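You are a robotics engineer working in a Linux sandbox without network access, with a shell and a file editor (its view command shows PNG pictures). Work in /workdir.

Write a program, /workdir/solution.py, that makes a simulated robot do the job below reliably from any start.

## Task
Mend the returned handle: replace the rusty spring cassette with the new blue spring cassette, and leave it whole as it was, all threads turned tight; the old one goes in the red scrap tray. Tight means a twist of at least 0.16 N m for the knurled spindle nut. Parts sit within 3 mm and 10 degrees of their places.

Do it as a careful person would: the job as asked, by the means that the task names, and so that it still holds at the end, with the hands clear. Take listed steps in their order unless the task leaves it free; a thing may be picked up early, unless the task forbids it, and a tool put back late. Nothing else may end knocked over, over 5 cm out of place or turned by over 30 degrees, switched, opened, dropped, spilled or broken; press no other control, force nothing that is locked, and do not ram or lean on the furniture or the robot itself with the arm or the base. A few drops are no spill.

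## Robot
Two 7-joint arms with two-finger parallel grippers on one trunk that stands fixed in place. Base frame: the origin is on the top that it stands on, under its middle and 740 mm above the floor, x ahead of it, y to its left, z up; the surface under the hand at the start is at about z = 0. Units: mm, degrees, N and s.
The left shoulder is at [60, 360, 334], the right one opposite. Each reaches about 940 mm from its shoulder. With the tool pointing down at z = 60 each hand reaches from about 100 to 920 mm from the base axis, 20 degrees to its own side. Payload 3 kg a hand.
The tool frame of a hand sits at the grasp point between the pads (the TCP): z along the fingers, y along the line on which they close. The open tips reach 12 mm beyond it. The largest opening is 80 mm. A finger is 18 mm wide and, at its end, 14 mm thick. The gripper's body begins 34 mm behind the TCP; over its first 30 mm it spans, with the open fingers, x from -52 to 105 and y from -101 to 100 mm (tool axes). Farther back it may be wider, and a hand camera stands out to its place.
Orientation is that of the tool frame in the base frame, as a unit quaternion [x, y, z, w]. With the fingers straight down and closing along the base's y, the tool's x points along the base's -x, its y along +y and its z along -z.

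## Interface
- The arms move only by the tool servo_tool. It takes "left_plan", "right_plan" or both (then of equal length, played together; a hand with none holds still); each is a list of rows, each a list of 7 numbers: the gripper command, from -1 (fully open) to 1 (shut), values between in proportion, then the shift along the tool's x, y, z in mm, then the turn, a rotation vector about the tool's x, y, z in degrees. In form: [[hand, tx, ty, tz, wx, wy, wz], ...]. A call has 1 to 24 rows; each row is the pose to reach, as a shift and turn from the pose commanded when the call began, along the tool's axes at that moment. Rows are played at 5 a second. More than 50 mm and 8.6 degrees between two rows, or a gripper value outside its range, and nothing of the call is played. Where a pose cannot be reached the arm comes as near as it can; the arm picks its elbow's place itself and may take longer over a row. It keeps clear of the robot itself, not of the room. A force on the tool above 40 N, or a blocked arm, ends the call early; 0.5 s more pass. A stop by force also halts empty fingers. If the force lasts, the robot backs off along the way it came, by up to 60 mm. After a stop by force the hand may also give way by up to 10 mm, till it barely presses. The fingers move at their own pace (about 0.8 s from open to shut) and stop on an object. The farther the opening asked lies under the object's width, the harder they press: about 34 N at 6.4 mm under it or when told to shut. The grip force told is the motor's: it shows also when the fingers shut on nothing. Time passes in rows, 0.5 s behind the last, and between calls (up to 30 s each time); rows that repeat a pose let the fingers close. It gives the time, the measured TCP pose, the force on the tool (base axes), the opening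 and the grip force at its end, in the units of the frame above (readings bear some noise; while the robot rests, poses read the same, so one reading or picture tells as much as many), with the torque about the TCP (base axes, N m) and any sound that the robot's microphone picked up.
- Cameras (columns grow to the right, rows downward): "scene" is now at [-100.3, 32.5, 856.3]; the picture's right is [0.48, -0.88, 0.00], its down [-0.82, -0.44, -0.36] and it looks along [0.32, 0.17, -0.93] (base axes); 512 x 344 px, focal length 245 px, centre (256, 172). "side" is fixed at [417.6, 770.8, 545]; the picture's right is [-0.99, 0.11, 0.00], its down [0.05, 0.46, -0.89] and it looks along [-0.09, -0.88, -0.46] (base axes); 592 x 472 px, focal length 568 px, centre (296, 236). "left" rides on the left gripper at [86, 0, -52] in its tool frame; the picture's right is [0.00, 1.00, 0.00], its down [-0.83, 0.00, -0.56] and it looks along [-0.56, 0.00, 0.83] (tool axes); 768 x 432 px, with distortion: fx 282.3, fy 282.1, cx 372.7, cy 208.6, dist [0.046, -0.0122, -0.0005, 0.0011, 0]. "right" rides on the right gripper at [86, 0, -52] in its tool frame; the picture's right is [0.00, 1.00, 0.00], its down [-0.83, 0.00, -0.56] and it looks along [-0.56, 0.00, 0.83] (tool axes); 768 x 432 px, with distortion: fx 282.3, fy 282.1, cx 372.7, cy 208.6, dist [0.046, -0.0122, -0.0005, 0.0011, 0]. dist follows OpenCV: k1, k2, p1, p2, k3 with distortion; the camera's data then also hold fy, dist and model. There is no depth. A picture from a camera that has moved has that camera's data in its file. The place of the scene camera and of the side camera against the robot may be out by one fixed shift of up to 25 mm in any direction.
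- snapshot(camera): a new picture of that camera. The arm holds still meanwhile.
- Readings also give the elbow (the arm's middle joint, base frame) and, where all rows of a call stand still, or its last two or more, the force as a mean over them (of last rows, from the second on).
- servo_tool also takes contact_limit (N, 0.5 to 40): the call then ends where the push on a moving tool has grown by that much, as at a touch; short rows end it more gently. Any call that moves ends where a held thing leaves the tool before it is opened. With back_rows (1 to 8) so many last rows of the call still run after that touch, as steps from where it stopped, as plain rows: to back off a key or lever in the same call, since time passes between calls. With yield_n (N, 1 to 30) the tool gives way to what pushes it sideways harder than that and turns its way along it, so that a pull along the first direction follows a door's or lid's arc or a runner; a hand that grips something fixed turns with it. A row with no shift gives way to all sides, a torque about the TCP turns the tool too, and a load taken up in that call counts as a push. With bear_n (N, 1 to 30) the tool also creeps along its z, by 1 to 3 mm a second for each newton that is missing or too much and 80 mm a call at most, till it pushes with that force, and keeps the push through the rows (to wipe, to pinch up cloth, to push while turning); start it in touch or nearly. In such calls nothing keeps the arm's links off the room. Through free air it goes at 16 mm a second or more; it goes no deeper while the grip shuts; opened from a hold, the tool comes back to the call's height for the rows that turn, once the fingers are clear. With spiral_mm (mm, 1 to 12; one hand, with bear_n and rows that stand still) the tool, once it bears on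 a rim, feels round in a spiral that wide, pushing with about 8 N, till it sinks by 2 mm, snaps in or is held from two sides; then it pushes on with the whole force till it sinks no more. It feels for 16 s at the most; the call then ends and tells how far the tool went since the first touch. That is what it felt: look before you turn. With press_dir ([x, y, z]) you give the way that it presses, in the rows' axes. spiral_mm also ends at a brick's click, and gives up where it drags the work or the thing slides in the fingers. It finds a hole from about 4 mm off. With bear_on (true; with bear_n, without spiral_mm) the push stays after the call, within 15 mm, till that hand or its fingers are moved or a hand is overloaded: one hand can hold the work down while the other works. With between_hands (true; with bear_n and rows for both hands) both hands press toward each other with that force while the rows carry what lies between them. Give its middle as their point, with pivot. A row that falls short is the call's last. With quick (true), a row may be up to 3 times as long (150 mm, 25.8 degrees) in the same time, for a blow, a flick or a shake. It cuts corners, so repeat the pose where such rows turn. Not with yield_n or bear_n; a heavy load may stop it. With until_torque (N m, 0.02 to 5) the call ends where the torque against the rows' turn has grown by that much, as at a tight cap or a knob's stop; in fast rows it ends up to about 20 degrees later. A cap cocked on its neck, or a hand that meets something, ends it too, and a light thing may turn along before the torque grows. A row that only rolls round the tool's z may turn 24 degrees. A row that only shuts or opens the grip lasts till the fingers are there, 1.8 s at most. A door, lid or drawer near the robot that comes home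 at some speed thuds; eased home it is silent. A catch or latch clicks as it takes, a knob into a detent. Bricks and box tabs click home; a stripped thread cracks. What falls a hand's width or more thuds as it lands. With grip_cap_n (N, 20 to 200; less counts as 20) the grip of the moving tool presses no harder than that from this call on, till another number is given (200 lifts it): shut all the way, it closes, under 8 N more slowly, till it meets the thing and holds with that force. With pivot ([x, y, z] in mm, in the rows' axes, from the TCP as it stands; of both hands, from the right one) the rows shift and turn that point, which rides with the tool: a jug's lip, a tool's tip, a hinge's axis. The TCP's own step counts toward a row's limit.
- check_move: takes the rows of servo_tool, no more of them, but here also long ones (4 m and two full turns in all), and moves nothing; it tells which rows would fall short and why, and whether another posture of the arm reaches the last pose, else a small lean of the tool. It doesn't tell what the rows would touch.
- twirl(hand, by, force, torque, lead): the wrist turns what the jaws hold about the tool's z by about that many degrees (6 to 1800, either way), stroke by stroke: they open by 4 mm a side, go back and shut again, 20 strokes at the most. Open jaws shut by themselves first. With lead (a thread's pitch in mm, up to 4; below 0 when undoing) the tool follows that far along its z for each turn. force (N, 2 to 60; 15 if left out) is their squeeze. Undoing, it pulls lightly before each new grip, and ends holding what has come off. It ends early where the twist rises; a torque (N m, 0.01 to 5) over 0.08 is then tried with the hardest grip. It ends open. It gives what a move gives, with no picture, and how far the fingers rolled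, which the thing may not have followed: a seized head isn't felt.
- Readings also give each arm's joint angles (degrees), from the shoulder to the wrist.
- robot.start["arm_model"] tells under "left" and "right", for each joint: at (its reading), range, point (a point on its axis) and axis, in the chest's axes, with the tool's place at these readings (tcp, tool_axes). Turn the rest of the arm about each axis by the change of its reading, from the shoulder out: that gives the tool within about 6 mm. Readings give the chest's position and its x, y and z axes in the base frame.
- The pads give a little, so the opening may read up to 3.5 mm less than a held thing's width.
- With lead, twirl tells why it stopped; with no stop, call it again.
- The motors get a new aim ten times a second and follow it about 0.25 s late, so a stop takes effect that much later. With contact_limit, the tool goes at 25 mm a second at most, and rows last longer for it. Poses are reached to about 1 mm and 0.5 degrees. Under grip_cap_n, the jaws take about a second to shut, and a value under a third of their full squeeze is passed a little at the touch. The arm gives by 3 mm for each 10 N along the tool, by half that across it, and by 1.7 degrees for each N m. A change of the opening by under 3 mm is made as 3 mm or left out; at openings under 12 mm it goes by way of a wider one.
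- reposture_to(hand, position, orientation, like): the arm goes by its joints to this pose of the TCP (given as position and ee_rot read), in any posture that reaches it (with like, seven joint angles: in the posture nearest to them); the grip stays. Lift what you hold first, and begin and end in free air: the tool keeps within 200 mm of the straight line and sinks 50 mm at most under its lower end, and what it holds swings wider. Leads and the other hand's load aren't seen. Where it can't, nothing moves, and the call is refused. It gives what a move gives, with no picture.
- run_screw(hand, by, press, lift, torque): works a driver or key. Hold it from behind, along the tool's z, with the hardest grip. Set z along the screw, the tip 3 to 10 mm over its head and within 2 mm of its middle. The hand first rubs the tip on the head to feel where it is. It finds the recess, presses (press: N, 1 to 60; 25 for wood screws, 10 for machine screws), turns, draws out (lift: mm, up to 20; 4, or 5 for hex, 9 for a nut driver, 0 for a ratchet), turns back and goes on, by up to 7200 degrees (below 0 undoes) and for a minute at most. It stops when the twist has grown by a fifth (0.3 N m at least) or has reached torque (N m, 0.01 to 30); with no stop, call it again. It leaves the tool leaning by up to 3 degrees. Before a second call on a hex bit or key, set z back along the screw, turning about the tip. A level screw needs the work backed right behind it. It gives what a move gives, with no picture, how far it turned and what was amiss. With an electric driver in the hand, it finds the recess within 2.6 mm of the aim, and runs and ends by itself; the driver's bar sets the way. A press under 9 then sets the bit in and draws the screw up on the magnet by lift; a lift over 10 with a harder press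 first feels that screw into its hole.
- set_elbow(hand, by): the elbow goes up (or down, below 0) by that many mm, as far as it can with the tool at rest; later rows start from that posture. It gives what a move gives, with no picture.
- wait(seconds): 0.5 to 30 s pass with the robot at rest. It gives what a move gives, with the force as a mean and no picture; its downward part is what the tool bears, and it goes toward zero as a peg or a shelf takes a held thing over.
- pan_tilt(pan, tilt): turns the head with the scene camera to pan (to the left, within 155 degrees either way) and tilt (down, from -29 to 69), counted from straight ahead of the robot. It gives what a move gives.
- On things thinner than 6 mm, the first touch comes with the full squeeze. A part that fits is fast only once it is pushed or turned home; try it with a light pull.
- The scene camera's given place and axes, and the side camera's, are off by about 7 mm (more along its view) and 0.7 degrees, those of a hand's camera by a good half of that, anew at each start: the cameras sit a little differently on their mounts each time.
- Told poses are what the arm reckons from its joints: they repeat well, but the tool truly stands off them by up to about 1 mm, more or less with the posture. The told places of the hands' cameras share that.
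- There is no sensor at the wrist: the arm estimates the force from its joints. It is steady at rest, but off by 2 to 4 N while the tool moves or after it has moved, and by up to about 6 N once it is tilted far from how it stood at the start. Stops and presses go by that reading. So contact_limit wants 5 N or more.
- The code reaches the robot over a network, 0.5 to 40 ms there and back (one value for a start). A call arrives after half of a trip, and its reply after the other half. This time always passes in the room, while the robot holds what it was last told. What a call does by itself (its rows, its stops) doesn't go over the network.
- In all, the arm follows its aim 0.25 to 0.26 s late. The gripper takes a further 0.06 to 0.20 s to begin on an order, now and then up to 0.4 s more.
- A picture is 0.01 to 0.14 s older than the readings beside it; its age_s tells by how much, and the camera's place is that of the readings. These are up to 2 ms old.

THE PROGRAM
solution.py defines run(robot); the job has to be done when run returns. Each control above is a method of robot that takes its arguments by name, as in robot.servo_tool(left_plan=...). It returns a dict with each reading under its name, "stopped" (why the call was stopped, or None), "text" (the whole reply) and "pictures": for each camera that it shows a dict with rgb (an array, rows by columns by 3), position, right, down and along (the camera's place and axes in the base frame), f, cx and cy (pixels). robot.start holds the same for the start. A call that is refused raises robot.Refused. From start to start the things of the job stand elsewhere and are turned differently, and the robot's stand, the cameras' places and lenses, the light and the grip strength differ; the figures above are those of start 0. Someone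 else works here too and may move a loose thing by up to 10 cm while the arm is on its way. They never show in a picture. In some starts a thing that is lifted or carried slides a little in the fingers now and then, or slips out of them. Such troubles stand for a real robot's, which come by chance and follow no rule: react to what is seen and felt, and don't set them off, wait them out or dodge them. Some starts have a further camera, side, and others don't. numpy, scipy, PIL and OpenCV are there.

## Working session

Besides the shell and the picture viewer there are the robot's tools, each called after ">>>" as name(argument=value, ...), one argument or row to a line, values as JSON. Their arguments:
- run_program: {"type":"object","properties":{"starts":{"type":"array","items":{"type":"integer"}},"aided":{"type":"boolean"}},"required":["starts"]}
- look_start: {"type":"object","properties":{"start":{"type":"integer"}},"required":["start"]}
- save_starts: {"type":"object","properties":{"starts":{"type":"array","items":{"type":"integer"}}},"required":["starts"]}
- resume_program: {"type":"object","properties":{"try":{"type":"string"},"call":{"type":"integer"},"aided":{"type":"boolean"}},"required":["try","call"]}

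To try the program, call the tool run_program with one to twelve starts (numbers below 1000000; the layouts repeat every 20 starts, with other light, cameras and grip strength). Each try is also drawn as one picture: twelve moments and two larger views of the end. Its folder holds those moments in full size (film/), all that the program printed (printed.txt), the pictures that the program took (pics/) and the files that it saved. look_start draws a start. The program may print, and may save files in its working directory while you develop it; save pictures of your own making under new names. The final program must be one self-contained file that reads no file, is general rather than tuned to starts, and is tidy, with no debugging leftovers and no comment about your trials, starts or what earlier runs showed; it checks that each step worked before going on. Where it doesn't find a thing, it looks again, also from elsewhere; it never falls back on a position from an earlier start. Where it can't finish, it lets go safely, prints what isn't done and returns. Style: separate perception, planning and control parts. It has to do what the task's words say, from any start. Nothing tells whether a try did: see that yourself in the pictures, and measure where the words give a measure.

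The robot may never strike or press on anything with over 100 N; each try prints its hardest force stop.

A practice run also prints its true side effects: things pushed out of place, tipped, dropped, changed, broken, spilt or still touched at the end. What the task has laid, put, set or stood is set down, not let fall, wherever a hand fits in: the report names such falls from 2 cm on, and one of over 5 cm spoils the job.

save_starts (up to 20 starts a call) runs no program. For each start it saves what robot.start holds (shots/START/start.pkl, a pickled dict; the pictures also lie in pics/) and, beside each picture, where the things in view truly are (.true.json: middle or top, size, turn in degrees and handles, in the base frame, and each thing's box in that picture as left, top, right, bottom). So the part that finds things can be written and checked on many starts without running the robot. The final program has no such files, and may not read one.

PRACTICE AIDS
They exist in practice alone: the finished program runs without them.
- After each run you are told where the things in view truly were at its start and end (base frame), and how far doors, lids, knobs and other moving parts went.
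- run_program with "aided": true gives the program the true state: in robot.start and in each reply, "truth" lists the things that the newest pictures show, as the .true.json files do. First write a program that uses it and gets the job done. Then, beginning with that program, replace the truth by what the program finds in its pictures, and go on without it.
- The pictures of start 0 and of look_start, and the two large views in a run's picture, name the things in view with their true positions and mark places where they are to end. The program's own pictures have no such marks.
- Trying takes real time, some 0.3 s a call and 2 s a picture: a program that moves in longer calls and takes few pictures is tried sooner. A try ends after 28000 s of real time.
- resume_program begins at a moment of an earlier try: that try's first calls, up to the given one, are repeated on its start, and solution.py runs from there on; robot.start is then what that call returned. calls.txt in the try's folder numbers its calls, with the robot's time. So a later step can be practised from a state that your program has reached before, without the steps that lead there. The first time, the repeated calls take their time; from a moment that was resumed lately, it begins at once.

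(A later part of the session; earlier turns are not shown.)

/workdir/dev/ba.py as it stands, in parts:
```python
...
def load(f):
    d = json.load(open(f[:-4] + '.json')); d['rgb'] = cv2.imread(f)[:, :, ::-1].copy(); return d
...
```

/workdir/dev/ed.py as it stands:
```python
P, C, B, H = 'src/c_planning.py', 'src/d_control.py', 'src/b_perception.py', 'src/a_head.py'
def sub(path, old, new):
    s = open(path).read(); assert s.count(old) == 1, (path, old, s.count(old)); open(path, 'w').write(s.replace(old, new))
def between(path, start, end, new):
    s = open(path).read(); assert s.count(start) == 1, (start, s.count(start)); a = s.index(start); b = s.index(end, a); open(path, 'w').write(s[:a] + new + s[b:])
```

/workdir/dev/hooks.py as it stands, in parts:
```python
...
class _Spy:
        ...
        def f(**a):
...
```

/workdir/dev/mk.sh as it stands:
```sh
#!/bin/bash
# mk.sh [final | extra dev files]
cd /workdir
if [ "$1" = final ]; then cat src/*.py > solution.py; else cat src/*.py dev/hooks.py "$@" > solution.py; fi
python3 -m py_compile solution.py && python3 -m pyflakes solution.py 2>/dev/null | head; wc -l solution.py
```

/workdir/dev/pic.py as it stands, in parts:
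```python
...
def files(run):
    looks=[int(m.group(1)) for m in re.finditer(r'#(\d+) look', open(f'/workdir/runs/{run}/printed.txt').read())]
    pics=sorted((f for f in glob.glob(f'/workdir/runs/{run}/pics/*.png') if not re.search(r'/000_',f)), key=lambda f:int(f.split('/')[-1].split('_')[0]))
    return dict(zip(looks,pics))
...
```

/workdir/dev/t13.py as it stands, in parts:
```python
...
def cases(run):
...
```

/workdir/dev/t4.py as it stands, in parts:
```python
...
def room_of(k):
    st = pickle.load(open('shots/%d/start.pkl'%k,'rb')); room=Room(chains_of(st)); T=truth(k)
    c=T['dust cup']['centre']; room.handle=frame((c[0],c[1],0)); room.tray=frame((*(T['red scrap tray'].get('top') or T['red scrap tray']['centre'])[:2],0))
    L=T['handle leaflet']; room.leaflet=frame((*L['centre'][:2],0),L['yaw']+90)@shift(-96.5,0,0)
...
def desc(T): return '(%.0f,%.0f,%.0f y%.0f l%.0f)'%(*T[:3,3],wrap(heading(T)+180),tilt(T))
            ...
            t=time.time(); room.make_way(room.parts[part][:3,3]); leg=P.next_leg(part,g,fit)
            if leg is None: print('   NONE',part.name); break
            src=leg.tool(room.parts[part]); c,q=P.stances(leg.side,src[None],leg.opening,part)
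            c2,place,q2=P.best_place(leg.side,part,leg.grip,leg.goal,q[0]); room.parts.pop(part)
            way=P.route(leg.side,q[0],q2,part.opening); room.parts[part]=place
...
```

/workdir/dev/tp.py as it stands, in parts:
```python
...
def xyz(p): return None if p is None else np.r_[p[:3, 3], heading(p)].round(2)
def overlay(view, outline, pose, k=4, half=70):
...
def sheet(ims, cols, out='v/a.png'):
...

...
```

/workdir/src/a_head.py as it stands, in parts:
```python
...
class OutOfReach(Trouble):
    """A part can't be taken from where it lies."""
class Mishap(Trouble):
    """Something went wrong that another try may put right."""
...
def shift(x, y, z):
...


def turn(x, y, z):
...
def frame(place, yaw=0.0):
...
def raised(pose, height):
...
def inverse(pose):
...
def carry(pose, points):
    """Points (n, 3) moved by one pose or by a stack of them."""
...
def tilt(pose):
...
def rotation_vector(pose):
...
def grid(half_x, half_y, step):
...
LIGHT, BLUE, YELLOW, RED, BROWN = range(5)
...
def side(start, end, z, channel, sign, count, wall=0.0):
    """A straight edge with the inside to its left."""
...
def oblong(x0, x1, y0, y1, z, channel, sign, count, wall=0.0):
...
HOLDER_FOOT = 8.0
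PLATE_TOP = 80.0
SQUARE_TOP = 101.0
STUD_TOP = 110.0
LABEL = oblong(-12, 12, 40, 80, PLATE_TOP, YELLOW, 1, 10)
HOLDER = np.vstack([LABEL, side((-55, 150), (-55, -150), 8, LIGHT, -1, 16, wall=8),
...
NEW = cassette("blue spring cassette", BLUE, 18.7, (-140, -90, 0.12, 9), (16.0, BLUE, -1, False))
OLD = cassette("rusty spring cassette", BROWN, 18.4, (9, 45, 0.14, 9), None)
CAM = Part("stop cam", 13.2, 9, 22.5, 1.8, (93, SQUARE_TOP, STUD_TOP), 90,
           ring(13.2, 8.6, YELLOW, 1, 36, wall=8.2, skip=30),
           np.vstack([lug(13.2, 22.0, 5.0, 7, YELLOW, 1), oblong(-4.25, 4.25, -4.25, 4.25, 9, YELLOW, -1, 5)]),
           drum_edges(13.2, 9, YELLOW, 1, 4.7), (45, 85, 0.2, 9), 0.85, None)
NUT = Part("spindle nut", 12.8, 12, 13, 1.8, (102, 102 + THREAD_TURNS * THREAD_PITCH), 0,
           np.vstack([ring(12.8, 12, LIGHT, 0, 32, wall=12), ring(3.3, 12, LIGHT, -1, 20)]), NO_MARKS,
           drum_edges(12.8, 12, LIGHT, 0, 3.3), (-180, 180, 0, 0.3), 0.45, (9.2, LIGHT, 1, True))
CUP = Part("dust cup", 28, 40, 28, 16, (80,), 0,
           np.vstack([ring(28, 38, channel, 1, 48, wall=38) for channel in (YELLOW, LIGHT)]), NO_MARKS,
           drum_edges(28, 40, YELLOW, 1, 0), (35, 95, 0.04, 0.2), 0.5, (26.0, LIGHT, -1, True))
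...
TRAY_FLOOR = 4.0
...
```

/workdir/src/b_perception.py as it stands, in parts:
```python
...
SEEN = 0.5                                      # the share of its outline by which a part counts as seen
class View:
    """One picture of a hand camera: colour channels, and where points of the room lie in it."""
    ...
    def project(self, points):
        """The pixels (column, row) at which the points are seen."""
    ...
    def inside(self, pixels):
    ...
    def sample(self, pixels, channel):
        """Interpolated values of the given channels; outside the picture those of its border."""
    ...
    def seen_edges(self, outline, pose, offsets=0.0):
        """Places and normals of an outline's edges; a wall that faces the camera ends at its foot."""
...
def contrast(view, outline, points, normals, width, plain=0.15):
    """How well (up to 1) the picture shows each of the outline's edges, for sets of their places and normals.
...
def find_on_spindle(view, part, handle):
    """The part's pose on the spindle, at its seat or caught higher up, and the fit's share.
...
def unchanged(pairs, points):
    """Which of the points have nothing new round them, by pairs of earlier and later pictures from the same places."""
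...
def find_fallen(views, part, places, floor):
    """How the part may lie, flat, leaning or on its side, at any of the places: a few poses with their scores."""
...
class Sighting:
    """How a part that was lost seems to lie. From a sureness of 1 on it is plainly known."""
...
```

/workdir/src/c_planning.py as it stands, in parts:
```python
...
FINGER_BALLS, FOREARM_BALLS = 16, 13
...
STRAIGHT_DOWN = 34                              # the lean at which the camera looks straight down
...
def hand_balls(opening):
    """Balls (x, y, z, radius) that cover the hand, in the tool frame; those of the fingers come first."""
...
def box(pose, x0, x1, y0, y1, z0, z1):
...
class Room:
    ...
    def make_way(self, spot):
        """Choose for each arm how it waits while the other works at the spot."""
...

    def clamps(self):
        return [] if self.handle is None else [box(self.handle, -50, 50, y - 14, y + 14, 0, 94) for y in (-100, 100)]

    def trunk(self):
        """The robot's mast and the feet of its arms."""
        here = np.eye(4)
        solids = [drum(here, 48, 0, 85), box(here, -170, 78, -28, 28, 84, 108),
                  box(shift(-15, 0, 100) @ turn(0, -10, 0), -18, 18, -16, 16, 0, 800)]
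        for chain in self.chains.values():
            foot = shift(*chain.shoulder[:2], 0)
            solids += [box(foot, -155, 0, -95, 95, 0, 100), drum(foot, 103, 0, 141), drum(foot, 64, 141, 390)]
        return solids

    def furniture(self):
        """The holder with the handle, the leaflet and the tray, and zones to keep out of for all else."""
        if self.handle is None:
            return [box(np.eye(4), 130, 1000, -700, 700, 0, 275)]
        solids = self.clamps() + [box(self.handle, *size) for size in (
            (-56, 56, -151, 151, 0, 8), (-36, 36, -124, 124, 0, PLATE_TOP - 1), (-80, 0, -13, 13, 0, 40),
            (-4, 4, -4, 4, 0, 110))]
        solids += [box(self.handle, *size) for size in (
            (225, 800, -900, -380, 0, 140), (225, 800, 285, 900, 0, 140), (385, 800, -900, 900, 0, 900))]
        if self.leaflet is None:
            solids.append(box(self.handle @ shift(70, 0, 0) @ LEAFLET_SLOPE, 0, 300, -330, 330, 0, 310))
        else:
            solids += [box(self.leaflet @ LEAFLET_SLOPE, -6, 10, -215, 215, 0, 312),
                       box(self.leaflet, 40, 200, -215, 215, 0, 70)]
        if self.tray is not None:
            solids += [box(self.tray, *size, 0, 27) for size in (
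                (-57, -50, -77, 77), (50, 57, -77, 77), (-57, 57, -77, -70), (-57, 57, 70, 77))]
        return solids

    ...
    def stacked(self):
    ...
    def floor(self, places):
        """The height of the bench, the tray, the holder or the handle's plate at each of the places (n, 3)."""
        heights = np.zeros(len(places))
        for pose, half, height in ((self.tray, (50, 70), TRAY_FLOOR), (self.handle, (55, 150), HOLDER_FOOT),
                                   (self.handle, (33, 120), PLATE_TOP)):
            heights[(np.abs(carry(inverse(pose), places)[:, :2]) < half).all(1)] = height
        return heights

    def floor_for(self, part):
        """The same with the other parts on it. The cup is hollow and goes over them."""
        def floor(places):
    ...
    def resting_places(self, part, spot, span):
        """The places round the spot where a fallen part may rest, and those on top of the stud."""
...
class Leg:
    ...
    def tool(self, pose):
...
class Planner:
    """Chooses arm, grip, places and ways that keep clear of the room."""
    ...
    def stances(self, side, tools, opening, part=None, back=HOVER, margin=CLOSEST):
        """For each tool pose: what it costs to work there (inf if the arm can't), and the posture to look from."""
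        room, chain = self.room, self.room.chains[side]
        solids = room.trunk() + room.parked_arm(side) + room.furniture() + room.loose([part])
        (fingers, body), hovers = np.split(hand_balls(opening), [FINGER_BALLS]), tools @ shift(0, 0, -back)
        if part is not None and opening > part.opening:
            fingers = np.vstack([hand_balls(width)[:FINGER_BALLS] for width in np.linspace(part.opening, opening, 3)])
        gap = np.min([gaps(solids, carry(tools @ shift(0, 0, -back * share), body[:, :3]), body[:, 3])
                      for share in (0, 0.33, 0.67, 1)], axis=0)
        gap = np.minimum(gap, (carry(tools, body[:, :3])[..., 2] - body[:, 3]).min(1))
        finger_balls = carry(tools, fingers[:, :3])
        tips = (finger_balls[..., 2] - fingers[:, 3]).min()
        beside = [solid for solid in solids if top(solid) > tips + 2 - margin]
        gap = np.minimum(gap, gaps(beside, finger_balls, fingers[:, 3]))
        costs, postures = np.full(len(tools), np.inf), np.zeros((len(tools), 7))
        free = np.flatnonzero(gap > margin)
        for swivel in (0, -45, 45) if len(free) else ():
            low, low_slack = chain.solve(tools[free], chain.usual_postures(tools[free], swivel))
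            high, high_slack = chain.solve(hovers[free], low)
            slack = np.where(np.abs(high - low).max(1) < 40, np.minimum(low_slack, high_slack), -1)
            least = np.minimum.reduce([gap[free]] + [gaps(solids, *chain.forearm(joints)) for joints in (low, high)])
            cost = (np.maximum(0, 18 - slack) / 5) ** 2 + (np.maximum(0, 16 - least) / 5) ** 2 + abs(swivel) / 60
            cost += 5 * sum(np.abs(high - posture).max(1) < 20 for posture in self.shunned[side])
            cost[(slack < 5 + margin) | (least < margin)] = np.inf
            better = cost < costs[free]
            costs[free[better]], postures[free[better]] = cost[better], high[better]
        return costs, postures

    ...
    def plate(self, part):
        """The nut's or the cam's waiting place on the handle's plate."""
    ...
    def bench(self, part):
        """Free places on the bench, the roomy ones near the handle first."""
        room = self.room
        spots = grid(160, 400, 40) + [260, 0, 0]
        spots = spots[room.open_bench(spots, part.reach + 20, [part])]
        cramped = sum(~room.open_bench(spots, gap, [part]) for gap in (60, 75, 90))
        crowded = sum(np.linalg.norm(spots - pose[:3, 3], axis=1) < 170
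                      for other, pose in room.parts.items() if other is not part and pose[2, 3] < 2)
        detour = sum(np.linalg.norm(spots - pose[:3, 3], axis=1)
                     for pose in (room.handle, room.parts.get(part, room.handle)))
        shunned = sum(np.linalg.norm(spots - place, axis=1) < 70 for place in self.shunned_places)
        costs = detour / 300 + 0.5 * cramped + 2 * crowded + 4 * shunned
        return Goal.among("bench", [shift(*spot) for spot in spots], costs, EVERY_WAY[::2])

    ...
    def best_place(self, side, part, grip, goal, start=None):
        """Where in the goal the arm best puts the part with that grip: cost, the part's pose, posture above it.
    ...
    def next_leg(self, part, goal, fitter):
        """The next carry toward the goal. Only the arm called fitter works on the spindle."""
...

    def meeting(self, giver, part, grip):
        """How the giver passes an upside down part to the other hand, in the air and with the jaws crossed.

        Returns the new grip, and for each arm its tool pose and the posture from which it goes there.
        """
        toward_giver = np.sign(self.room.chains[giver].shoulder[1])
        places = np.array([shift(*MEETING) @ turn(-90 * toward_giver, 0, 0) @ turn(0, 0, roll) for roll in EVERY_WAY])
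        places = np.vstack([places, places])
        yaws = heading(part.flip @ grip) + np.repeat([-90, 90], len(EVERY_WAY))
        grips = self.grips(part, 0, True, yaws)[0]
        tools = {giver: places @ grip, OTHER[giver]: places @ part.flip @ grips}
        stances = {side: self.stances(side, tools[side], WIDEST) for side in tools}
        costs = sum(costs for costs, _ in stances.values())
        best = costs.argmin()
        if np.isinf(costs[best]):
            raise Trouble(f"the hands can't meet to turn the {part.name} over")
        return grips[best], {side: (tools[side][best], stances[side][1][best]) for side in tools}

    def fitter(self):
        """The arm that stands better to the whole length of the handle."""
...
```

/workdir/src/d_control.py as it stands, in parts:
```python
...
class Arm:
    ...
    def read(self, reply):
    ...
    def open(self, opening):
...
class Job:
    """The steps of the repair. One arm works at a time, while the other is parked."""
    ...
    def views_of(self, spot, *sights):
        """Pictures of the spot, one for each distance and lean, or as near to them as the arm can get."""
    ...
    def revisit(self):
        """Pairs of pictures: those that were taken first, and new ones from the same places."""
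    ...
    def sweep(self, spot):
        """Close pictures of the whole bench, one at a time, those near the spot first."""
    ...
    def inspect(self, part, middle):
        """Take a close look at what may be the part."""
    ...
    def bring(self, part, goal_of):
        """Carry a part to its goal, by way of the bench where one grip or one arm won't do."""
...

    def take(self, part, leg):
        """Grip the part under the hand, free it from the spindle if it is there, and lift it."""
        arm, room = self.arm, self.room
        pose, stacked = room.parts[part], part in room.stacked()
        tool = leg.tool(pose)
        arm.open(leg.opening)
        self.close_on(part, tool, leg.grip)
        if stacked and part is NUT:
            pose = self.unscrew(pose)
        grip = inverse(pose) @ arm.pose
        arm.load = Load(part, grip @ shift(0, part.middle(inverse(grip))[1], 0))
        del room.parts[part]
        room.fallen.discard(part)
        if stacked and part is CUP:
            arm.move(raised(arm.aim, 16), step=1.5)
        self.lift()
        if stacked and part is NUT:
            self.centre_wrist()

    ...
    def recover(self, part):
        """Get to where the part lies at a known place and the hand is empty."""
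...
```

View /workdir/v/a.png

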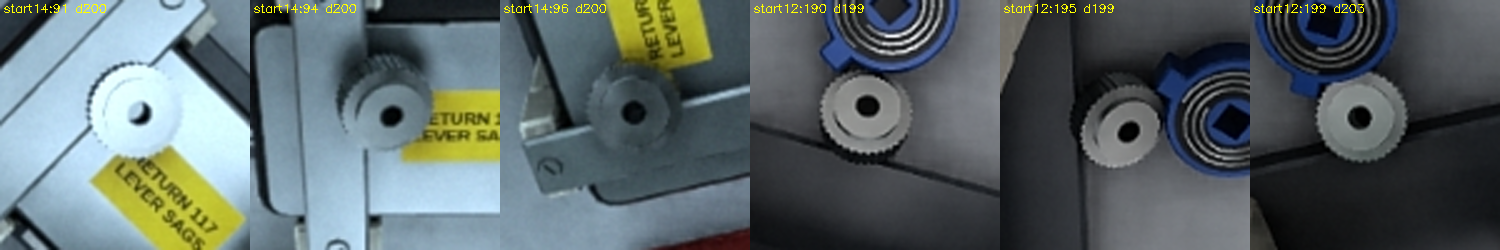

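```bash
cd /workdir && cat > dev/t45.py <<'EOF'
import sys; sys.path.insert(0,'/workdir/dev')
exec(open('/workdir/dev/t4.py').read().split("if __name__")[0]); from pic import files
run='041_start14'; F=files(run); C=pickle.load(open(f'runs/{run}/cases.pkl','rb')); c=C[-1]; me=c['views'][0][1]; h=c['handle']
ns=[n for n,_ in C[0]['views']]+[n for n,_ in c['views']]; print(ns)
views=[View(load(F[n]),me) for n in ns]
for sgn in (1,-1):
  best=[]
  for z in np.arange(81,96,1.):
    for y0 in np.arange(84,96,1.):
        o=side((-28,y0*sgn),(-3,y0*sgn),z,LIGHT,0,10); best.append((np.mean([np.abs(contrast(v,o,*v.seen_edges(o,h),0.6)).mean() for v in views]),z,y0))
  print(sgn,[(round(a,2),b,c_) for a,b,c_ in sorted(best)[-4:]])
ims=[]
for v in views:
    o=np.vstack([oblong(-50,50,90,110,84,LIGHT,0,14)]); ims.append(overlay(v,o,h,k=2,half=95))
sheet(ims,4)
EOF
python3 dev/t45.py
```

```text
[76, 79, 82, 85, 88, 91, 94, 96]
1 [(np.float64(0.5), np.float64(85.0), np.float64(91.0)), (np.float64(0.52), np.float64(83.0), np.float64(89.0)), (np.float64(0.53), np.float64(82.0), np.float64(90.0)), (np.float64(0.55), np.float64(84.0), np.float64(91.0))]
-1 [(np.float64(0.43), np.float64(81.0), np.float64(89.0)), (np.float64(0.46), np.float64(83.0), np.float64(90.0)), (np.float64(0.49), np.float64(81.0), np.float64(92.0)), (np.float64(0.52), np.float64(82.0), np.float64(91.0))]
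```

View /workdir/v/a.png

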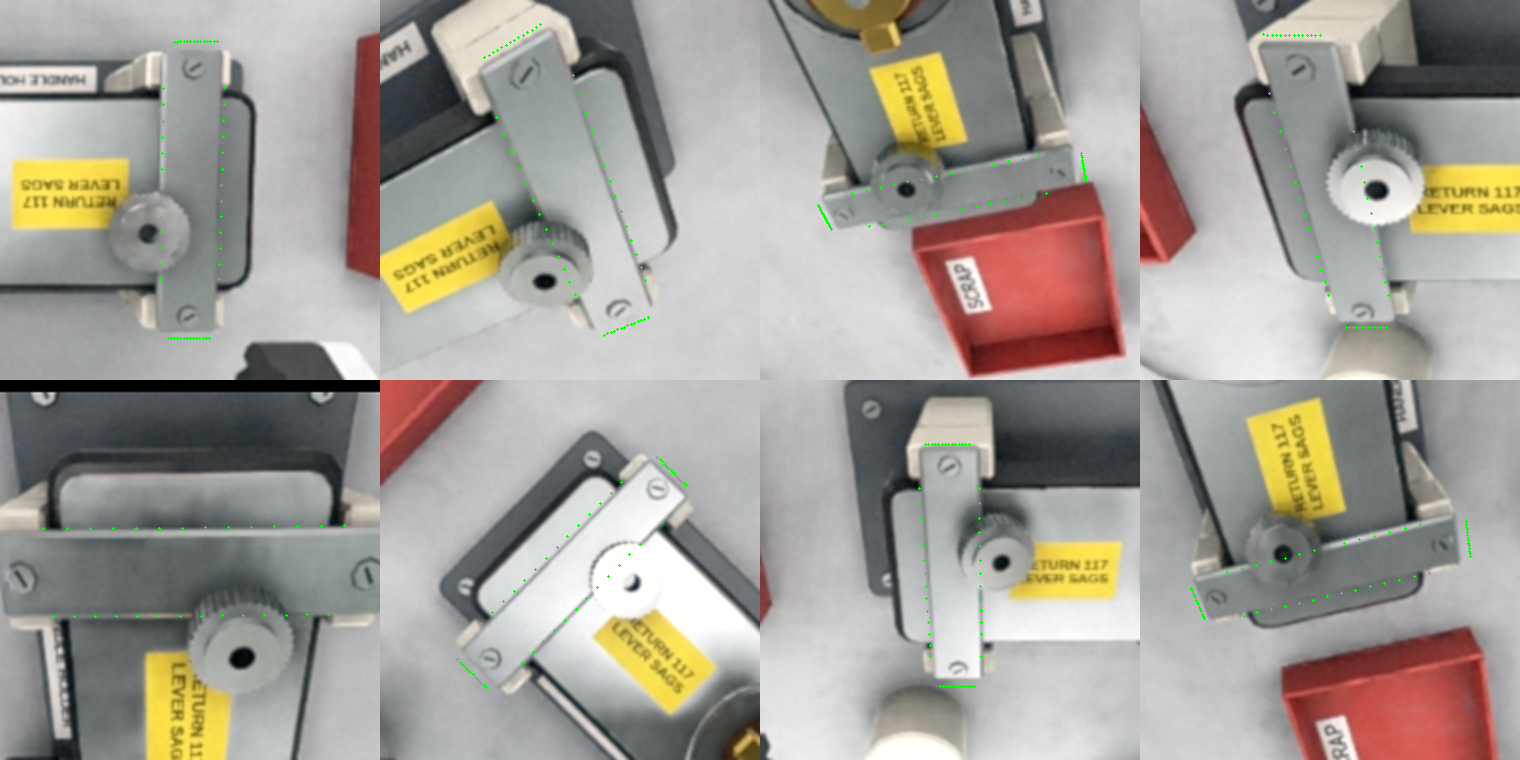

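```bash
cd /workdir && grep -n "clamps" src/*.py; python3 - <<'EOF'
exec(open('dev/ed.py').read())
sub(H, '''PLATE_TOP = 80.0
''', '''PLATE_TOP = 80.0
CLAMP_TOP = 84.0
CLAMP_PLACES = (-100, 100)
''')
between(P, '''    def clamps(self):
''', '''    def trunk(self''', '')
sub(P, '''        solids = self.clamps() + [box(self.handle, *size) for size in (
            (-56, 56, -151, 151, 0, 8), (-36, 36, -124, 124, 0, PLATE_TOP - 1), (-80, 0, -13, 13, 0, 40),
            (-4, 4, -4, 4, 0, 110))]
''', '''        solids = [box(self.handle, *size) for size in (
            (-56, 56, -151, 151, 0, HOLDER_FOOT), (-36, 36, -124, 124, 0, PLATE_TOP - 1), (-80, 0, -13, 13, 0, 40),
            (-4, 4, -4, 4, 0, STUD_TOP))]
        solids += [box(self.handle, -50, 50, y - half, y + half, 0, height)
                   for y in CLAMP_PLACES for half, height in ((14, PLATE_TOP - 1), (10, CLAMP_TOP))]
''')
between(P, '''        """The height of the bench, the tray, the holder or''', '''        return heights

    def floor_for''', '''        """The height of the bench, the tray, the holder, the handle's plate or a clamp at each of the places (n, 3)."""
        heights = np.zeros(len(places))
        clamps = [(self.handle @ shift(0, y, 0), (47, 10), CLAMP_TOP) for y in CLAMP_PLACES]
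        for pose, half, height in [(self.tray, (50, 70), TRAY_FLOOR), (self.handle, (55, 150), HOLDER_FOOT),
                                   (self.handle, (33, 120), PLATE_TOP), *clamps]:
            heights[(np.abs(carry(inverse(pose), places)[:, :2]) < half).all(1)] = height
''')
sub(P, '''if other is not part and pose[2, 3] < 2)''', '''if other is not part and (pose[2, 3] < 2 or other in room.fallen))''')
sub(P, '''    def meeting(self, giver''', '''    def hindrance(self, part, goal, fitter):
        """A part on the bench that keeps the hands from this one and can be moved; None if there is none."""
        room = self.room
        for other in [other for other in (CUP, NEW) if other in room.parts.keys() - {part, *room.stacked()}]:
            pose = room.parts.pop(other)
            helps = self.next_leg(part, goal, fitter)
            room.parts[other] = pose
            if helps and self.next_leg(other, self.bench(other), fitter):
                return other
        return None

    def meeting(self, giver''')
sub(C, '''            if leg is None:
                raise OutOfReach(f"no arm can carry the {part.name} to its place")
''', '''            if leg is None:
                self.clear_way(part, goal)
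''')
sub(C, '''    def take(self, part, leg):
''', '''    def clear_way(self, part, goal):
        """Move aside what keeps the hands from the part. That may shift the part, so it has to be found anew."""
        other = self.planner.hindrance(part, goal, self.fitter)
        if other is None:
            raise OutOfReach(f"no arm can carry the {part.name} to its place")
        self.bring(other, self.planner.bench)
        raise Mishap(f"the {other.name} was in the way")

    def take(self, part, leg):
''')
EOF
awk 'length>120' src/*.py
cat > dev/t46.py <<'EOF'
import sys; sys.path.insert(0,'/workdir/dev')
exec(open('/workdir/dev/t4.py').read().split("if __name__")[0])
PARTS={p.name:p for p in (NEW,OLD,CAM,NUT,CUP)}
for s,lie in ((12,((367,27,11),23,1)),(13,((412,-57,6),0,0)),(18,((341,-95,13),90,161)),(14,((261,113,86),0,0))):
    st,room=room_of(s); c=pickle.load(open(f'runs/041_start{s}/cases.pkl','rb'))[-1]
    room.handle,room.tray,room.leaflet=c['handle'],c['tray'],c['leaflet']; room.parts={PARTS[n]:q for n,q in c['parts'].items()}
    room.parts[NUT]=frame(lie[0],lie[2])@turn(0,lie[1],0)@shift(0,0,-6); room.fallen={NUT} if lie[1] else set(); P=Planner(room); fit=P.fitter(); room.make_way(np.array(lie[0],float))
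    t=time.time(); leg=P.next_leg(NUT,P.plate(NUT),fit); o=None if leg else P.hindrance(NUT,P.plate(NUT),fit)
    print(s,leg and desc(leg.tool(room.parts[NUT])),o and o.name,'%.1fs'%(time.time()-t))
    if o:
        l=P.next_leg(o,P.bench(o),fit); print('   to',xyz(P.best_place(l.side,o,l.grip,l.goal)[1]))
for part in (NUT,CAM):
  for s in (14,6):
    st,room=room_of(s); P=Planner(room); fit=P.fitter(); room.parts.pop(CUP); room.parts.pop(NUT); row=[]
    for y in (66,72,78,84,88,92,100,110,116):
        p=room.handle@shift(10,y,0); room.parts[part]=raised(p,room.floor(p[None,:3,3])[0])@turn(0,0,40); leg=P.next_leg(part,P.plate(part),fit)
        row.append('%d:%s'%(y,leg and 'l%.0f'%tilt(leg.tool(room.parts[part]))))
    print(part.name,s,*row)
EOF
timeout 550 python3 dev/t46.py
```

```text
src/c_planning.py:177:    def clamps(self):
src/c_planning.py:194:        solids = self.clamps() + [box(self.handle, *size) for size in (
                      for other, pose in room.parts.items() if other is not part and (pose[2, 3] < 2 or other in room.fallen))
12 None None 1.9s
13 None dust cup 13.0s
   to [420. 120.   0.   0.]
18 None blue spring cassette 17.9s
   to [380.  80.   0. -60.]
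14 (261,137,94 y-180 l0) None 10.3s
spindle nut 14 66:l0 72:l0 78:l0 84:l0 88:l20 92:l0 100:l0 110:l0 116:l0
spindle nut 6 66:l0 72:l0 78:l0 84:l10 88:l20 92:l0 100:l0 110:l10 116:l0
stop cam 14 66:l10 72:l20 78:l0 84:l0 88:l20 92:l0 100:l0 110:l20 116:l10
stop cam 6 66:l0 72:l20 78:l10 84:l30 88:l20 92:l0 100:l0 110:l20 116:l10
```

```bash
cd /workdir && python3 - <<'EOF'
exec(open('dev/ed.py').read())
sub(P, '''        crowded = sum(np.linalg.norm(spots - pose[:3, 3], axis=1) < 170
                      for other, pose in room.parts.items() if other is not part and (pose[2, 3] < 2 or other in room.fallen))
''', '''        crowded = sum(np.linalg.norm(spots - pose[:3, 3], axis=1) < 170 for other, pose in room.parts.items()
                      if other is not part and (pose[2, 3] < 2 or other in room.fallen))
''')
sub(P, '''for width in np.linspace(part.opening, opening, 3)])''', '''for width in np.linspace(2 * part.radius, opening, 4)])''')
sub(P, '''            fingers = np.vstack([hand_balls(width)[:FINGER_BALLS] for width in np.linspace(2 * part.radius, opening, 4)])
''', '''            widths = np.linspace(2 * part.radius, opening, 4)
            fingers = np.vstack([hand_balls(width)[:FINGER_BALLS] for width in widths])
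''')
EOF
sed -i "s/'l%.0f'%tilt(leg.tool(room.parts\[part\]))/'l%.0f\/%.0f'%(tilt(leg.tool(room.parts[part])),leg.aside)/; s/^for s,lie in ((12.*/for s,lie in ((14,((261,113,86),0,0)),):/" dev/t46.py; awk 'length>120' src/*.py; timeout 550 python3 dev/t46.py
```

```text
14 (285,111,97 y-85 l30) None 10.3s
spindle nut 14 66:l0/0 72:l0/0 78:l10/-24 84:l30/24 88:l20/0 92:l0/0 100:l0/0 110:l0/0 116:l30/0
spindle nut 6 66:l0/0 72:l0/0 78:l20/0 84:l30/24 88:l20/0 92:l0/0 100:l0/0 110:l10/0 116:l30/0
stop cam 14 66:l10/0 72:l10/0 78:l20/-23 84:l30/0 88:l20/0 92:l0/0 100:l0/0 110:l20/0 116:l30/0
stop cam 6 66:l0/0 72:l10/0 78:l20/-23 84:l30/0 88:l20/0 92:l0/0 100:l0/0 110:l20/0 116:l30/0
```

```bash
cd /workdir && python3 - <<'EOF'
exec(open('dev/ed.py').read())
between(C, '''    def search(self, part, spot):
''', '''        if best.sureness < 0.45:''', '''    def sightings(self, part, spot, views):
        """A close look at each thing that may be the part, first in the given views, then all over the bench.

        The nut and the cam are small and easily mistaken, so for them only what has changed counts.
        """
        room, tried = self.room, []
        pairs = self.revisit() if part in (NUT, CAM) else []
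        close = [after for _, after in pairs if np.linalg.norm(after.place - room.handle[:3, 3]) < 350]
        for views in filter(None, itertools.chain([close, views], zip(self.sweep(spot)))):
            places = room.resting_places(part, views[0].aim, 230)
            found = find_fallen(views, part, places[~unchanged(pairs, places + [0, 0, 10])], room.floor_for(part))
            for middle in [part.middle(pose) for pose, score in found[:4] if score > 0.7 * part.plain]:
                if all(np.linalg.norm(middle - other) > 12 for other in tried):
                    tried.append(middle)
                    sighting = self.inspect(part, middle)
                    if sighting.sureness and not unchanged(pairs, part.middle(sighting.pose)[None])[0]:
                        yield sighting

    def search(self, part, spot):
        """Find a part that was last known to be near the spot, however it lies now."""
        room, best = self.room, Sighting()
        room.parts.pop(part, None)
        room.fallen.discard(part)
        views = list(self.views_of(spot, (280, STRAIGHT_DOWN), (280, 10)))
        on_spindle = [find_on_spindle(view, part, room.handle) for view in views]
        if len(views) > 1 and min(share for _, share in on_spindle) > SEEN:
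            room.parts[part] = on_spindle[-1][0]
            return
        for sighting in self.sightings(part, spot, views):
            best = max(best, sighting, key=lambda sighting: sighting.sureness)
            if best.sureness >= 1:
                break
''')
EOF
cat > dev/resume.py <<'EOF'


# ---- dev: go on from a moment of an earlier try with the nut lost ----
import pickle as _pk, re as _re, glob as _gl, json as _js
_RUN = '@RUN@'
def _load(f):
    d = _js.load(open(f[:-4] + '.json')); d['rgb'] = cv2.imread(f)[:, :, ::-1].copy(); return d
_init3 = Job.__init__
def _init4(self, robot):
    st = _pk.load(open('/workdir/shots/%d/start.pkl' % (int(_RUN.split('start')[1]) % 20), 'rb'))
    print('has model', 'arm_model' in robot.start)
    for k in ('arm_model', 'chest position', 'chest axes'): robot.start.setdefault(k, st[k])
    _init3(self, robot)
    log = open('/workdir/runs/%s/printed.txt' % _RUN).read(); room = self.room
    c = [c for c in _pk.load(open('/workdir/runs/%s/cases.pkl' % _RUN, 'rb')) if 'nut' in c['part']][-1]
    room.handle, room.tray, room.leaflet = c['handle'], c['tray'], c['leaflet']
    room.parts = {p: c['parts'][p.name] for p in (NEW, OLD, CAM, CUP) if p.name in c['parts']}
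    self.fitter = self.planner.fitter(); self.arm = self.arms[self.fitter]; self.surveying = False
    self.arm.calibrated, self.arm.mount_error = True, np.array(_re.search(r'calibrate \d \[(.*?)\]', log).group(1).split(), float)
    pics = sorted((f for f in _gl.glob('/workdir/runs/%s/pics/*.png' % _RUN) if '/000_' not in f), key=lambda f: int(f.split('/')[-1].split('_')[0]))
    for line in log.split('calibrate')[0].splitlines():
        m = _re.search(r' q(\[.*?\])', line)
        if m: q = np.array(eval(m.group(1)), float)
        m = _re.search(r'look (left|right)', line)
        if m:
            v = View(_load(pics.pop(0)), np.zeros(6)); chain = room.chains[m.group(1)]
            self.first_views.append((m.group(1), q, v))
Job.__init__ = _init4
def _steps5(self):
    return [('find the nut', lambda: self.recover(NUT)), ('nut', lambda: self.bring(NUT, self.planner.spindle)), ('cup', lambda: self.bring(CUP, self.planner.spindle))]
Job.steps = _steps5
EOF
sed 's/@RUN@/040_start4/' dev/resume.py > /tmp/r.py; dev/mk.sh /tmp/r.py; sed -n '250,254p' runs/040_start4/calls.txt | cut -c1-150; sed -n '170,172p' runs/039_start93/calls.txt | cut -c1-150
```

```text
2093 solution.py
250 612.6 s servo_tool
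251 614.7 s servo_tool
252 616.0 s servo_tool
253 617.3 s servo_tool
254 619.0 s reposture_to
170 700.3 s servo_tool
171 701.4 s servo_tool
172 702.9 s reposture_to
```

>>> resume_program(
  try="040_start4",
  call=253,
  aided=true,
)

```text
start 4: the program ran to its end; ended at 880 s after 123 calls; force stops 1, the hardest at 40 N; side effects: none; picture: runs/042_start4/film.png
truly, at the start (base frame, mm): blue spring cassette middle [351.0, -225.0, 7.0], turned 161.0 degrees; dust cup middle [300.0, -20.0, 100.0], turned -90.0 degrees; red scrap tray top [290.0, 260.0, 4.0], turned -90.0 degrees; foam block middle [870.0, 340.0, 130.0]; returns carton middle [620.0, 410.0, 65.0], turned -88.0 degrees; test bin middle [620.0, -500.0, 38.0], turned -93.0 degrees; handle leaflet middle [537.0, -37.0, 133.0], turned -91.0 degrees; foam block middle [970.0, 340.0, 130.0]
truly, at the end (base frame, mm): blue spring cassette middle [300.0, -23.0, 87.0], turned -90.0 degrees; stop cam middle [300.0, -16.0, 98.0], turned -89.0 degrees; dust cup middle [141.0, -80.0, 20.0], turned -90.0 degrees; rusty spring cassette middle [284.0, 257.0, 11.0], turned -39.0 degrees; red scrap tray top [290.0, 260.0, 4.0], turned -90.0 degrees
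................................................................................................................................................................................................................................................................................................................................................................................................................................................................................................................................................................................................................................................................................................................................................................................................................................................................................................................................................................................................................................................................................................................................................................................................................................................................................................................................................................................................................................................................................................................................................................................................................................................................................................................................................................................................................................................................................................................................................................................................................................................................................................................................................................................................................................................................................................................................................................................................................................................................................................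...................................................................................................
```

```bash
cd /workdir; grep -Ev "^   #|^\.\.\.\." runs/042_start4/printed.txt | cut -c1-200 | head -50; grep -E "REFUSED" runs/042_start4/printed.txt | head -5
```

```text
has model True
  spindle spindle n (300.1 -19.7 102.0 y0.1 t0.0) dz 0.0 share 0.30 TRUE [430.0, -272.0, 13.0] y-90.0 t90
  spindle spindle n (300.1 -19.7 102.0 y0.1 t0.0) dz 0.0 share 0.13 TRUE [430.0, -272.0, 13.0] y-90.0 t90
  calibrate 5 [ 2.28  1.52  5.42  0.14 -0.1  -0.67] (300.1 -19.7 0.0 y0.1 t0.0) -> (300.3 -20.2 0.0 y0.6 t0.0) share 0.82
  UNCHANGED 0.68 foot 0.19 plate 0.37 [([300.0, -16.0, 98.0], '10/0,16/1,23/1,11/1,12/11,21/5,13/2', False), ([430.0, -272.0, 13.0], '28/23,9/0,11/1,1/1,9/1,17/1,34/29', False)]
  fallen spindle n 5 0.27 (328 232 18) t56 b-106 | 0.27 (326 98 89) t12 b-106 | 0.25 (243 46 13) t90 b90 TRUE [430.0, -272.0, 13.0] y-90.0 t90
  UNCHANGED 0.69 foot 0.17 plate 0.36 [([300.0, -16.0, 98.0], '10/0,16/1,23/1,11/1,12/11,21/5,13/2', False), ([430.0, -272.0, 13.0], '28/23,9/0,11/1,1/1,9/1,17/1,34/29', False)]
  fallen spindle n 2 0.56 (269 97 88) t5 b-29 | 0.50 (342 -172 12) t30 b101 | 0.40 (341 -98 14) t0 b0 TRUE [430.0, -272.0, 13.0] y-90.0 t90
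  find spindle n 12 (265.4 91.6 80.0 y0.0 t0.0) share 0.38 TRUE [430.0, -272.0, 13.0] y-90.0 t90
  find spindle n 12 (264.6 100.2 80.0 y0.0 t0.0) share 0.44 TRUE [430.0, -272.0, 13.0] y-90.0 t90
  find spindle n 12 (260.4 99.0 80.0 y0.0 t0.0) share 0.44 TRUE [430.0, -272.0, 13.0] y-90.0 t90
  INSPECT spindle n 3 0.43 (253 80 91) t7 b-126 | 0.43 (266 99 89) t11 b115 TRUE [430.0, -272.0, 13.0] y-90.0 t90
  find spindle n 3 (251.0 76.7 84.0 y0.0 t0.0) share 0.27 TRUE [430.0, -272.0, 13.0] y-90.0 t90
  find spindle n 3 (251.1 77.7 84.0 y0.0 t0.0) share 0.23 TRUE [430.0, -272.0, 13.0] y-90.0 t90
  find spindle n 3 (251.5 80.2 84.0 y0.0 t0.0) share 0.46 TRUE [430.0, -272.0, 13.0] y-90.0 t90
  UNCHANGED 0.00 foot -1.00 plate -1.00 [([300.0, -16.0, 98.0], '10/0,16/1,23/1,11/1,12/11,21/5,13/2', False), ([430.0, -272.0, 13.0], '28/23,9/0,11/1,1/1,9/1,17/1,34/29', False)]
  find spindle n 12 (348.1 -166.6 0.0 y0.0 t0.0) share 0.27 TRUE [430.0, -272.0, 13.0] y-90.0 t90
  find spindle n 12 (348.1 -165.3 0.0 y0.0 t0.0) share 0.19 TRUE [430.0, -272.0, 13.0] y-90.0 t90
  find spindle n 12 (341.4 -163.7 0.0 y0.0 t0.0) share 0.23 TRUE [430.0, -272.0, 13.0] y-90.0 t90
  INSPECT spindle n 3 0.28 (333 -155 20) t17 b170 | 0.25 (341 -155 25) t11 b-167 TRUE [430.0, -272.0, 13.0] y-90.0 t90
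  UNCHANGED 0.00 foot -1.00 plate -1.00 [([300.0, -16.0, 98.0], '10/0,16/1,23/1,11/1,12/11,21/5,13/2', False), ([430.0, -272.0, 13.0], '28/23,9/0,11/1,1/1,9/1,17/1,34/29', False)]
  find spindle n 12 (341.6 -101.9 8.0 y0.0 t0.0) share 0.44 TRUE [430.0, -272.0, 13.0] y-90.0 t90
  find spindle n 12 (343.2 -97.7 8.0 y0.0 t0.0) share 0.31 TRUE [430.0, -272.0, 13.0] y-90.0 t90
  find spindle n 12 (344.9 -101.3 8.0 y0.0 t0.0) share 0.25 TRUE [430.0, -272.0, 13.0] y-90.0 t90
  INSPECT spindle n 3 0.35 (325 -109 102) t33 b96 | 0.34 (320 -108 104) t35 b33 TRUE [430.0, -272.0, 13.0] y-90.0 t90
  UNCHANGED 1.00 foot -1.00 plate -1.00 [([300.0, -16.0, 98.0], '10/0,16/1,23/1,11/1,12/11,21/5,13/2', False), ([430.0, -272.0, 13.0], '28/23,9/0,11/1,1/1,9/1,17/1,34/29', False)]
  find spindle n 12 (301.2 -19.4 80.0 y0.0 t0.0) share 0.50 TRUE [430.0, -272.0, 13.0] y-90.0 t90
  find spindle n 12 (312.0 -23.5 80.0 y0.0 t0.0) share 0.48 TRUE [430.0, -272.0, 13.0] y-90.0 t90
  find spindle n 12 (294.6 -11.5 80.0 y0.0 t0.0) share 0.48 TRUE [430.0, -272.0, 13.0] y-90.0 t90
  INSPECT spindle n 3 0.44 (301 -22 122) t14 b120 | 0.42 (291 -31 103) t20 b78 TRUE [430.0, -272.0, 13.0] y-90.0 t90
  spindle spindle n (300.1 -19.7 102.0 y0.1 t0.0) dz 0.0 share 0.18 TRUE [430.0, -272.0, 13.0] y-90.0 t90
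  UNCHANGED 0.00 foot -1.00 plate -1.00 [([300.0, -16.0, 98.0], '10/0,16/1,23/1,11/1,12/11,21/5,13/2', False), ([430.0, -272.0, 13.0], '28/23,9/0,11/1,1/1,9/1,17/1,34/29', False)]
  UNCHANGED 0.72 foot 0.19 plate 0.35 [([300.0, -16.0, 98.0], '10/0,16/1,23/1,11/1,12/11,21/5,13/2', False), ([430.0, -272.0, 13.0], '28/23,9/0,11/1,1/1,9/1,17/1,34/29', False)]
  fallen spindle n 1 0.68 (241 89 13) t22 b4 | 0.67 (320 9 94) t44 b78 | 0.66 (248 -46 21) t30 b62 TRUE [430.0, -272.0, 13.0] y-90.0 t90
  find spindle n 12 (248.0 81.0 0.0 y0.0 t0.0) share 0.25 
  find spindle n 12 (248.9 80.9 0.0 y0.0 t0.0) share 0.31 
  find spindle n 12 (248.7 76.3 0.0 y0.0 t0.0) share 0.33 
  INSPECT spindle n 3 0.38 (245 86 21) t90 b90 | 0.37 (246 78 21) t90 b93 
  UNCHANGED 1.00 foot -1.00 plate -1.00 [([300.0, -16.0, 98.0], '10/0,16/1,23/1,11/1,12/11,21/5,13/2', False)]
  find spindle n 12 (307.0 -4.7 80.0 y0.0 t0.0) share 0.31 
  find spindle n 12 (314.8 -1.5 80.0 y0.0 t0.0) share 0.33 
  find spindle n 12 (306.7 0.8 80.0 y0.0 t0.0) share 0.40 
  INSPECT spindle n 3 0.28 (320 5 96) t8 b112 | 0.26 (307 -7 99) t0 b0 
  UNCHANGED 0.00 foot -1.00 plate -1.00 [([300.0, -16.0, 98.0], '10/0,16/1,23/1,11/1,12/11,21/5,13/2', False)]
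  find spindle n 12 (243.6 -44.5 8.0 y0.0 t0.0) share 0.17 TRUE [430.0, -272.0, 13.0] y-90.0 t90
  find spindle n 12 (250.4 -34.0 8.0 y0.0 t0.0) share 0.37 TRUE [430.0, -272.0, 13.0] y-90.0 t90
  find spindle n 12 (236.5 -45.7 8.0 y0.0 t0.0) share 0.23 TRUE [430.0, -272.0, 13.0] y-90.0 t90
  INSPECT spindle n 3 0.22 (253 -46 21) t90 b179 | 0.22 (251 -29 21) t90 b2 TRUE [430.0, -272.0, 13.0] y-90.0 t90
  UNCHANGED 0.00 foot -1.00 plate -1.00 [([300.0, -16.0, 98.0], '10/0,16/1,23/1,11/1,12/11,21/5,13/2', False), ([430.0, -272.0, 13.0], '28/23,9/0,11/1,1/1,9/1,17/1,34/29', False)]
  find spindle n 12 (329.5 279.9 4.0 y0.0 t0.0) share 0.42 
```

```bash
cd /workdir && grep -E "fallen|INSPECT|Stopped|leg |Trying" runs/042_start4/printed.txt | sed 's/TRUE.*//; s/spindle n//' | cut -c1-130 | tail -14; grep " look" runs/042_start4/printed.txt | head -14 | cut -c1-22 | tr '\n' ' '; cat > dev/t47.py <<'EOF'
import sys; sys.path.insert(0,'/workdir/dev')
exec(open('/workdir/dev/t4.py').read().split("if __name__")[0]); from pic import files
A,Bf=files('040_start4'),files('042_start4')
olds=[View(load(A[n]),np.zeros(6)) for n in sorted(A)[:7]]; news=[View(load(Bf[n]),np.zeros(6)) for n in sorted(Bf)]
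pairs=[(o,min(news,key=lambda v:np.abs(v.told-o.told).sum())) for o in olds]
for b,a in pairs: print((inverse(b.told)@a.told)[:3,3],rotation_vector(inverse(b.told)@a.told))
ims=[]
for o,n in pairs[:2]:
    g=grid(330,560,1.5)+[280,-20,0]; sh=(747,441)
    a,b=(v.sample(v.project(g),LIGHT).reshape(sh)*v.inside(v.project(g)).reshape(sh) for v in (o,n))
    ims+=[np.dstack([np.clip(x,0,255).astype(np.uint8)[::-1]]*3) for x in (b*200,128+400*(b-a))]
sheet(ims,4)
EOF
python3 dev/t47.py
```

```text
  INSPECT  3 0.43 (253 80 91) t7 b-126 | 0.43 (266 99 89) t11 b115 
  INSPECT  3 0.28 (333 -155 20) t17 b170 | 0.25 (341 -155 25) t11 b-167 
  INSPECT  3 0.35 (325 -109 102) t33 b96 | 0.34 (320 -108 104) t35 b33 
  INSPECT  3 0.44 (301 -22 122) t14 b120 | 0.42 (291 -31 103) t20 b78 
  fallen  1 0.68 (241 89 13) t22 b4 | 0.67 (320 9 94) t44 b78 | 0.66 (248 -46 21) t30 b62 
  INSPECT  3 0.38 (245 86 21) t90 b90 | 0.37 (246 78 21) t90 b93 
  INSPECT  3 0.28 (320 5 96) t8 b112 | 0.26 (307 -7 99) t0 b0 
  INSPECT  3 0.22 (253 -46 21) t90 b179 | 0.22 (251 -29 21) t90 b2 
  INSPECT  3 0.30 (331 269 17) t90 b89 | 0.27 (330 263 17) t90 b86 
  fallen  1 0.63 (271 54 91) t26 b-67 | 0.62 (263 -156 18) t19 b-5 | 0.61 (331 -153 21) t23 b35 
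  INSPECT  3 0.46 (255 45 21) t90 b98 | 0.46 (255 45 21) t90 b98 
  leg  None 1.7s
  leg  None 1.7s
Stopped: no arm can carry the ut to its place. Not done: nut; cup.
   #3 look left {'knur    #5 look left {'knur    #11 look right {'kn    #14 look right {'kn    #16 look right {'kn    #18 look right {'kn    #20 look right {'kn    #24 look right {'kn    #27 look right {'kn    #34 look left {'knu    #37 look left {'knu    #40 look left {'knu    #43 look left {'knu    #46 look left {'knu [ 2.18  0.41 -3.61] [-1.17  0.38 -0.07]
[ 0.1  -0.11  1.48] [ 0.23  0.08 -0.13]
[-1.26  6.19  2.15] [-0.36 -0.62  1.2 ]
[-3.39 -0.36 -1.48] [ 0.19 -0.06 -0.25]
[ 2.13  6.16 -0.06] [-0.93  0.41 -0.7 ]
[2.83 4.15 1.73] [ 0.29 -0.46  1.19]
[ 0.67 -0.   -4.47] [ 0.84 -0.26 -0.23]
```

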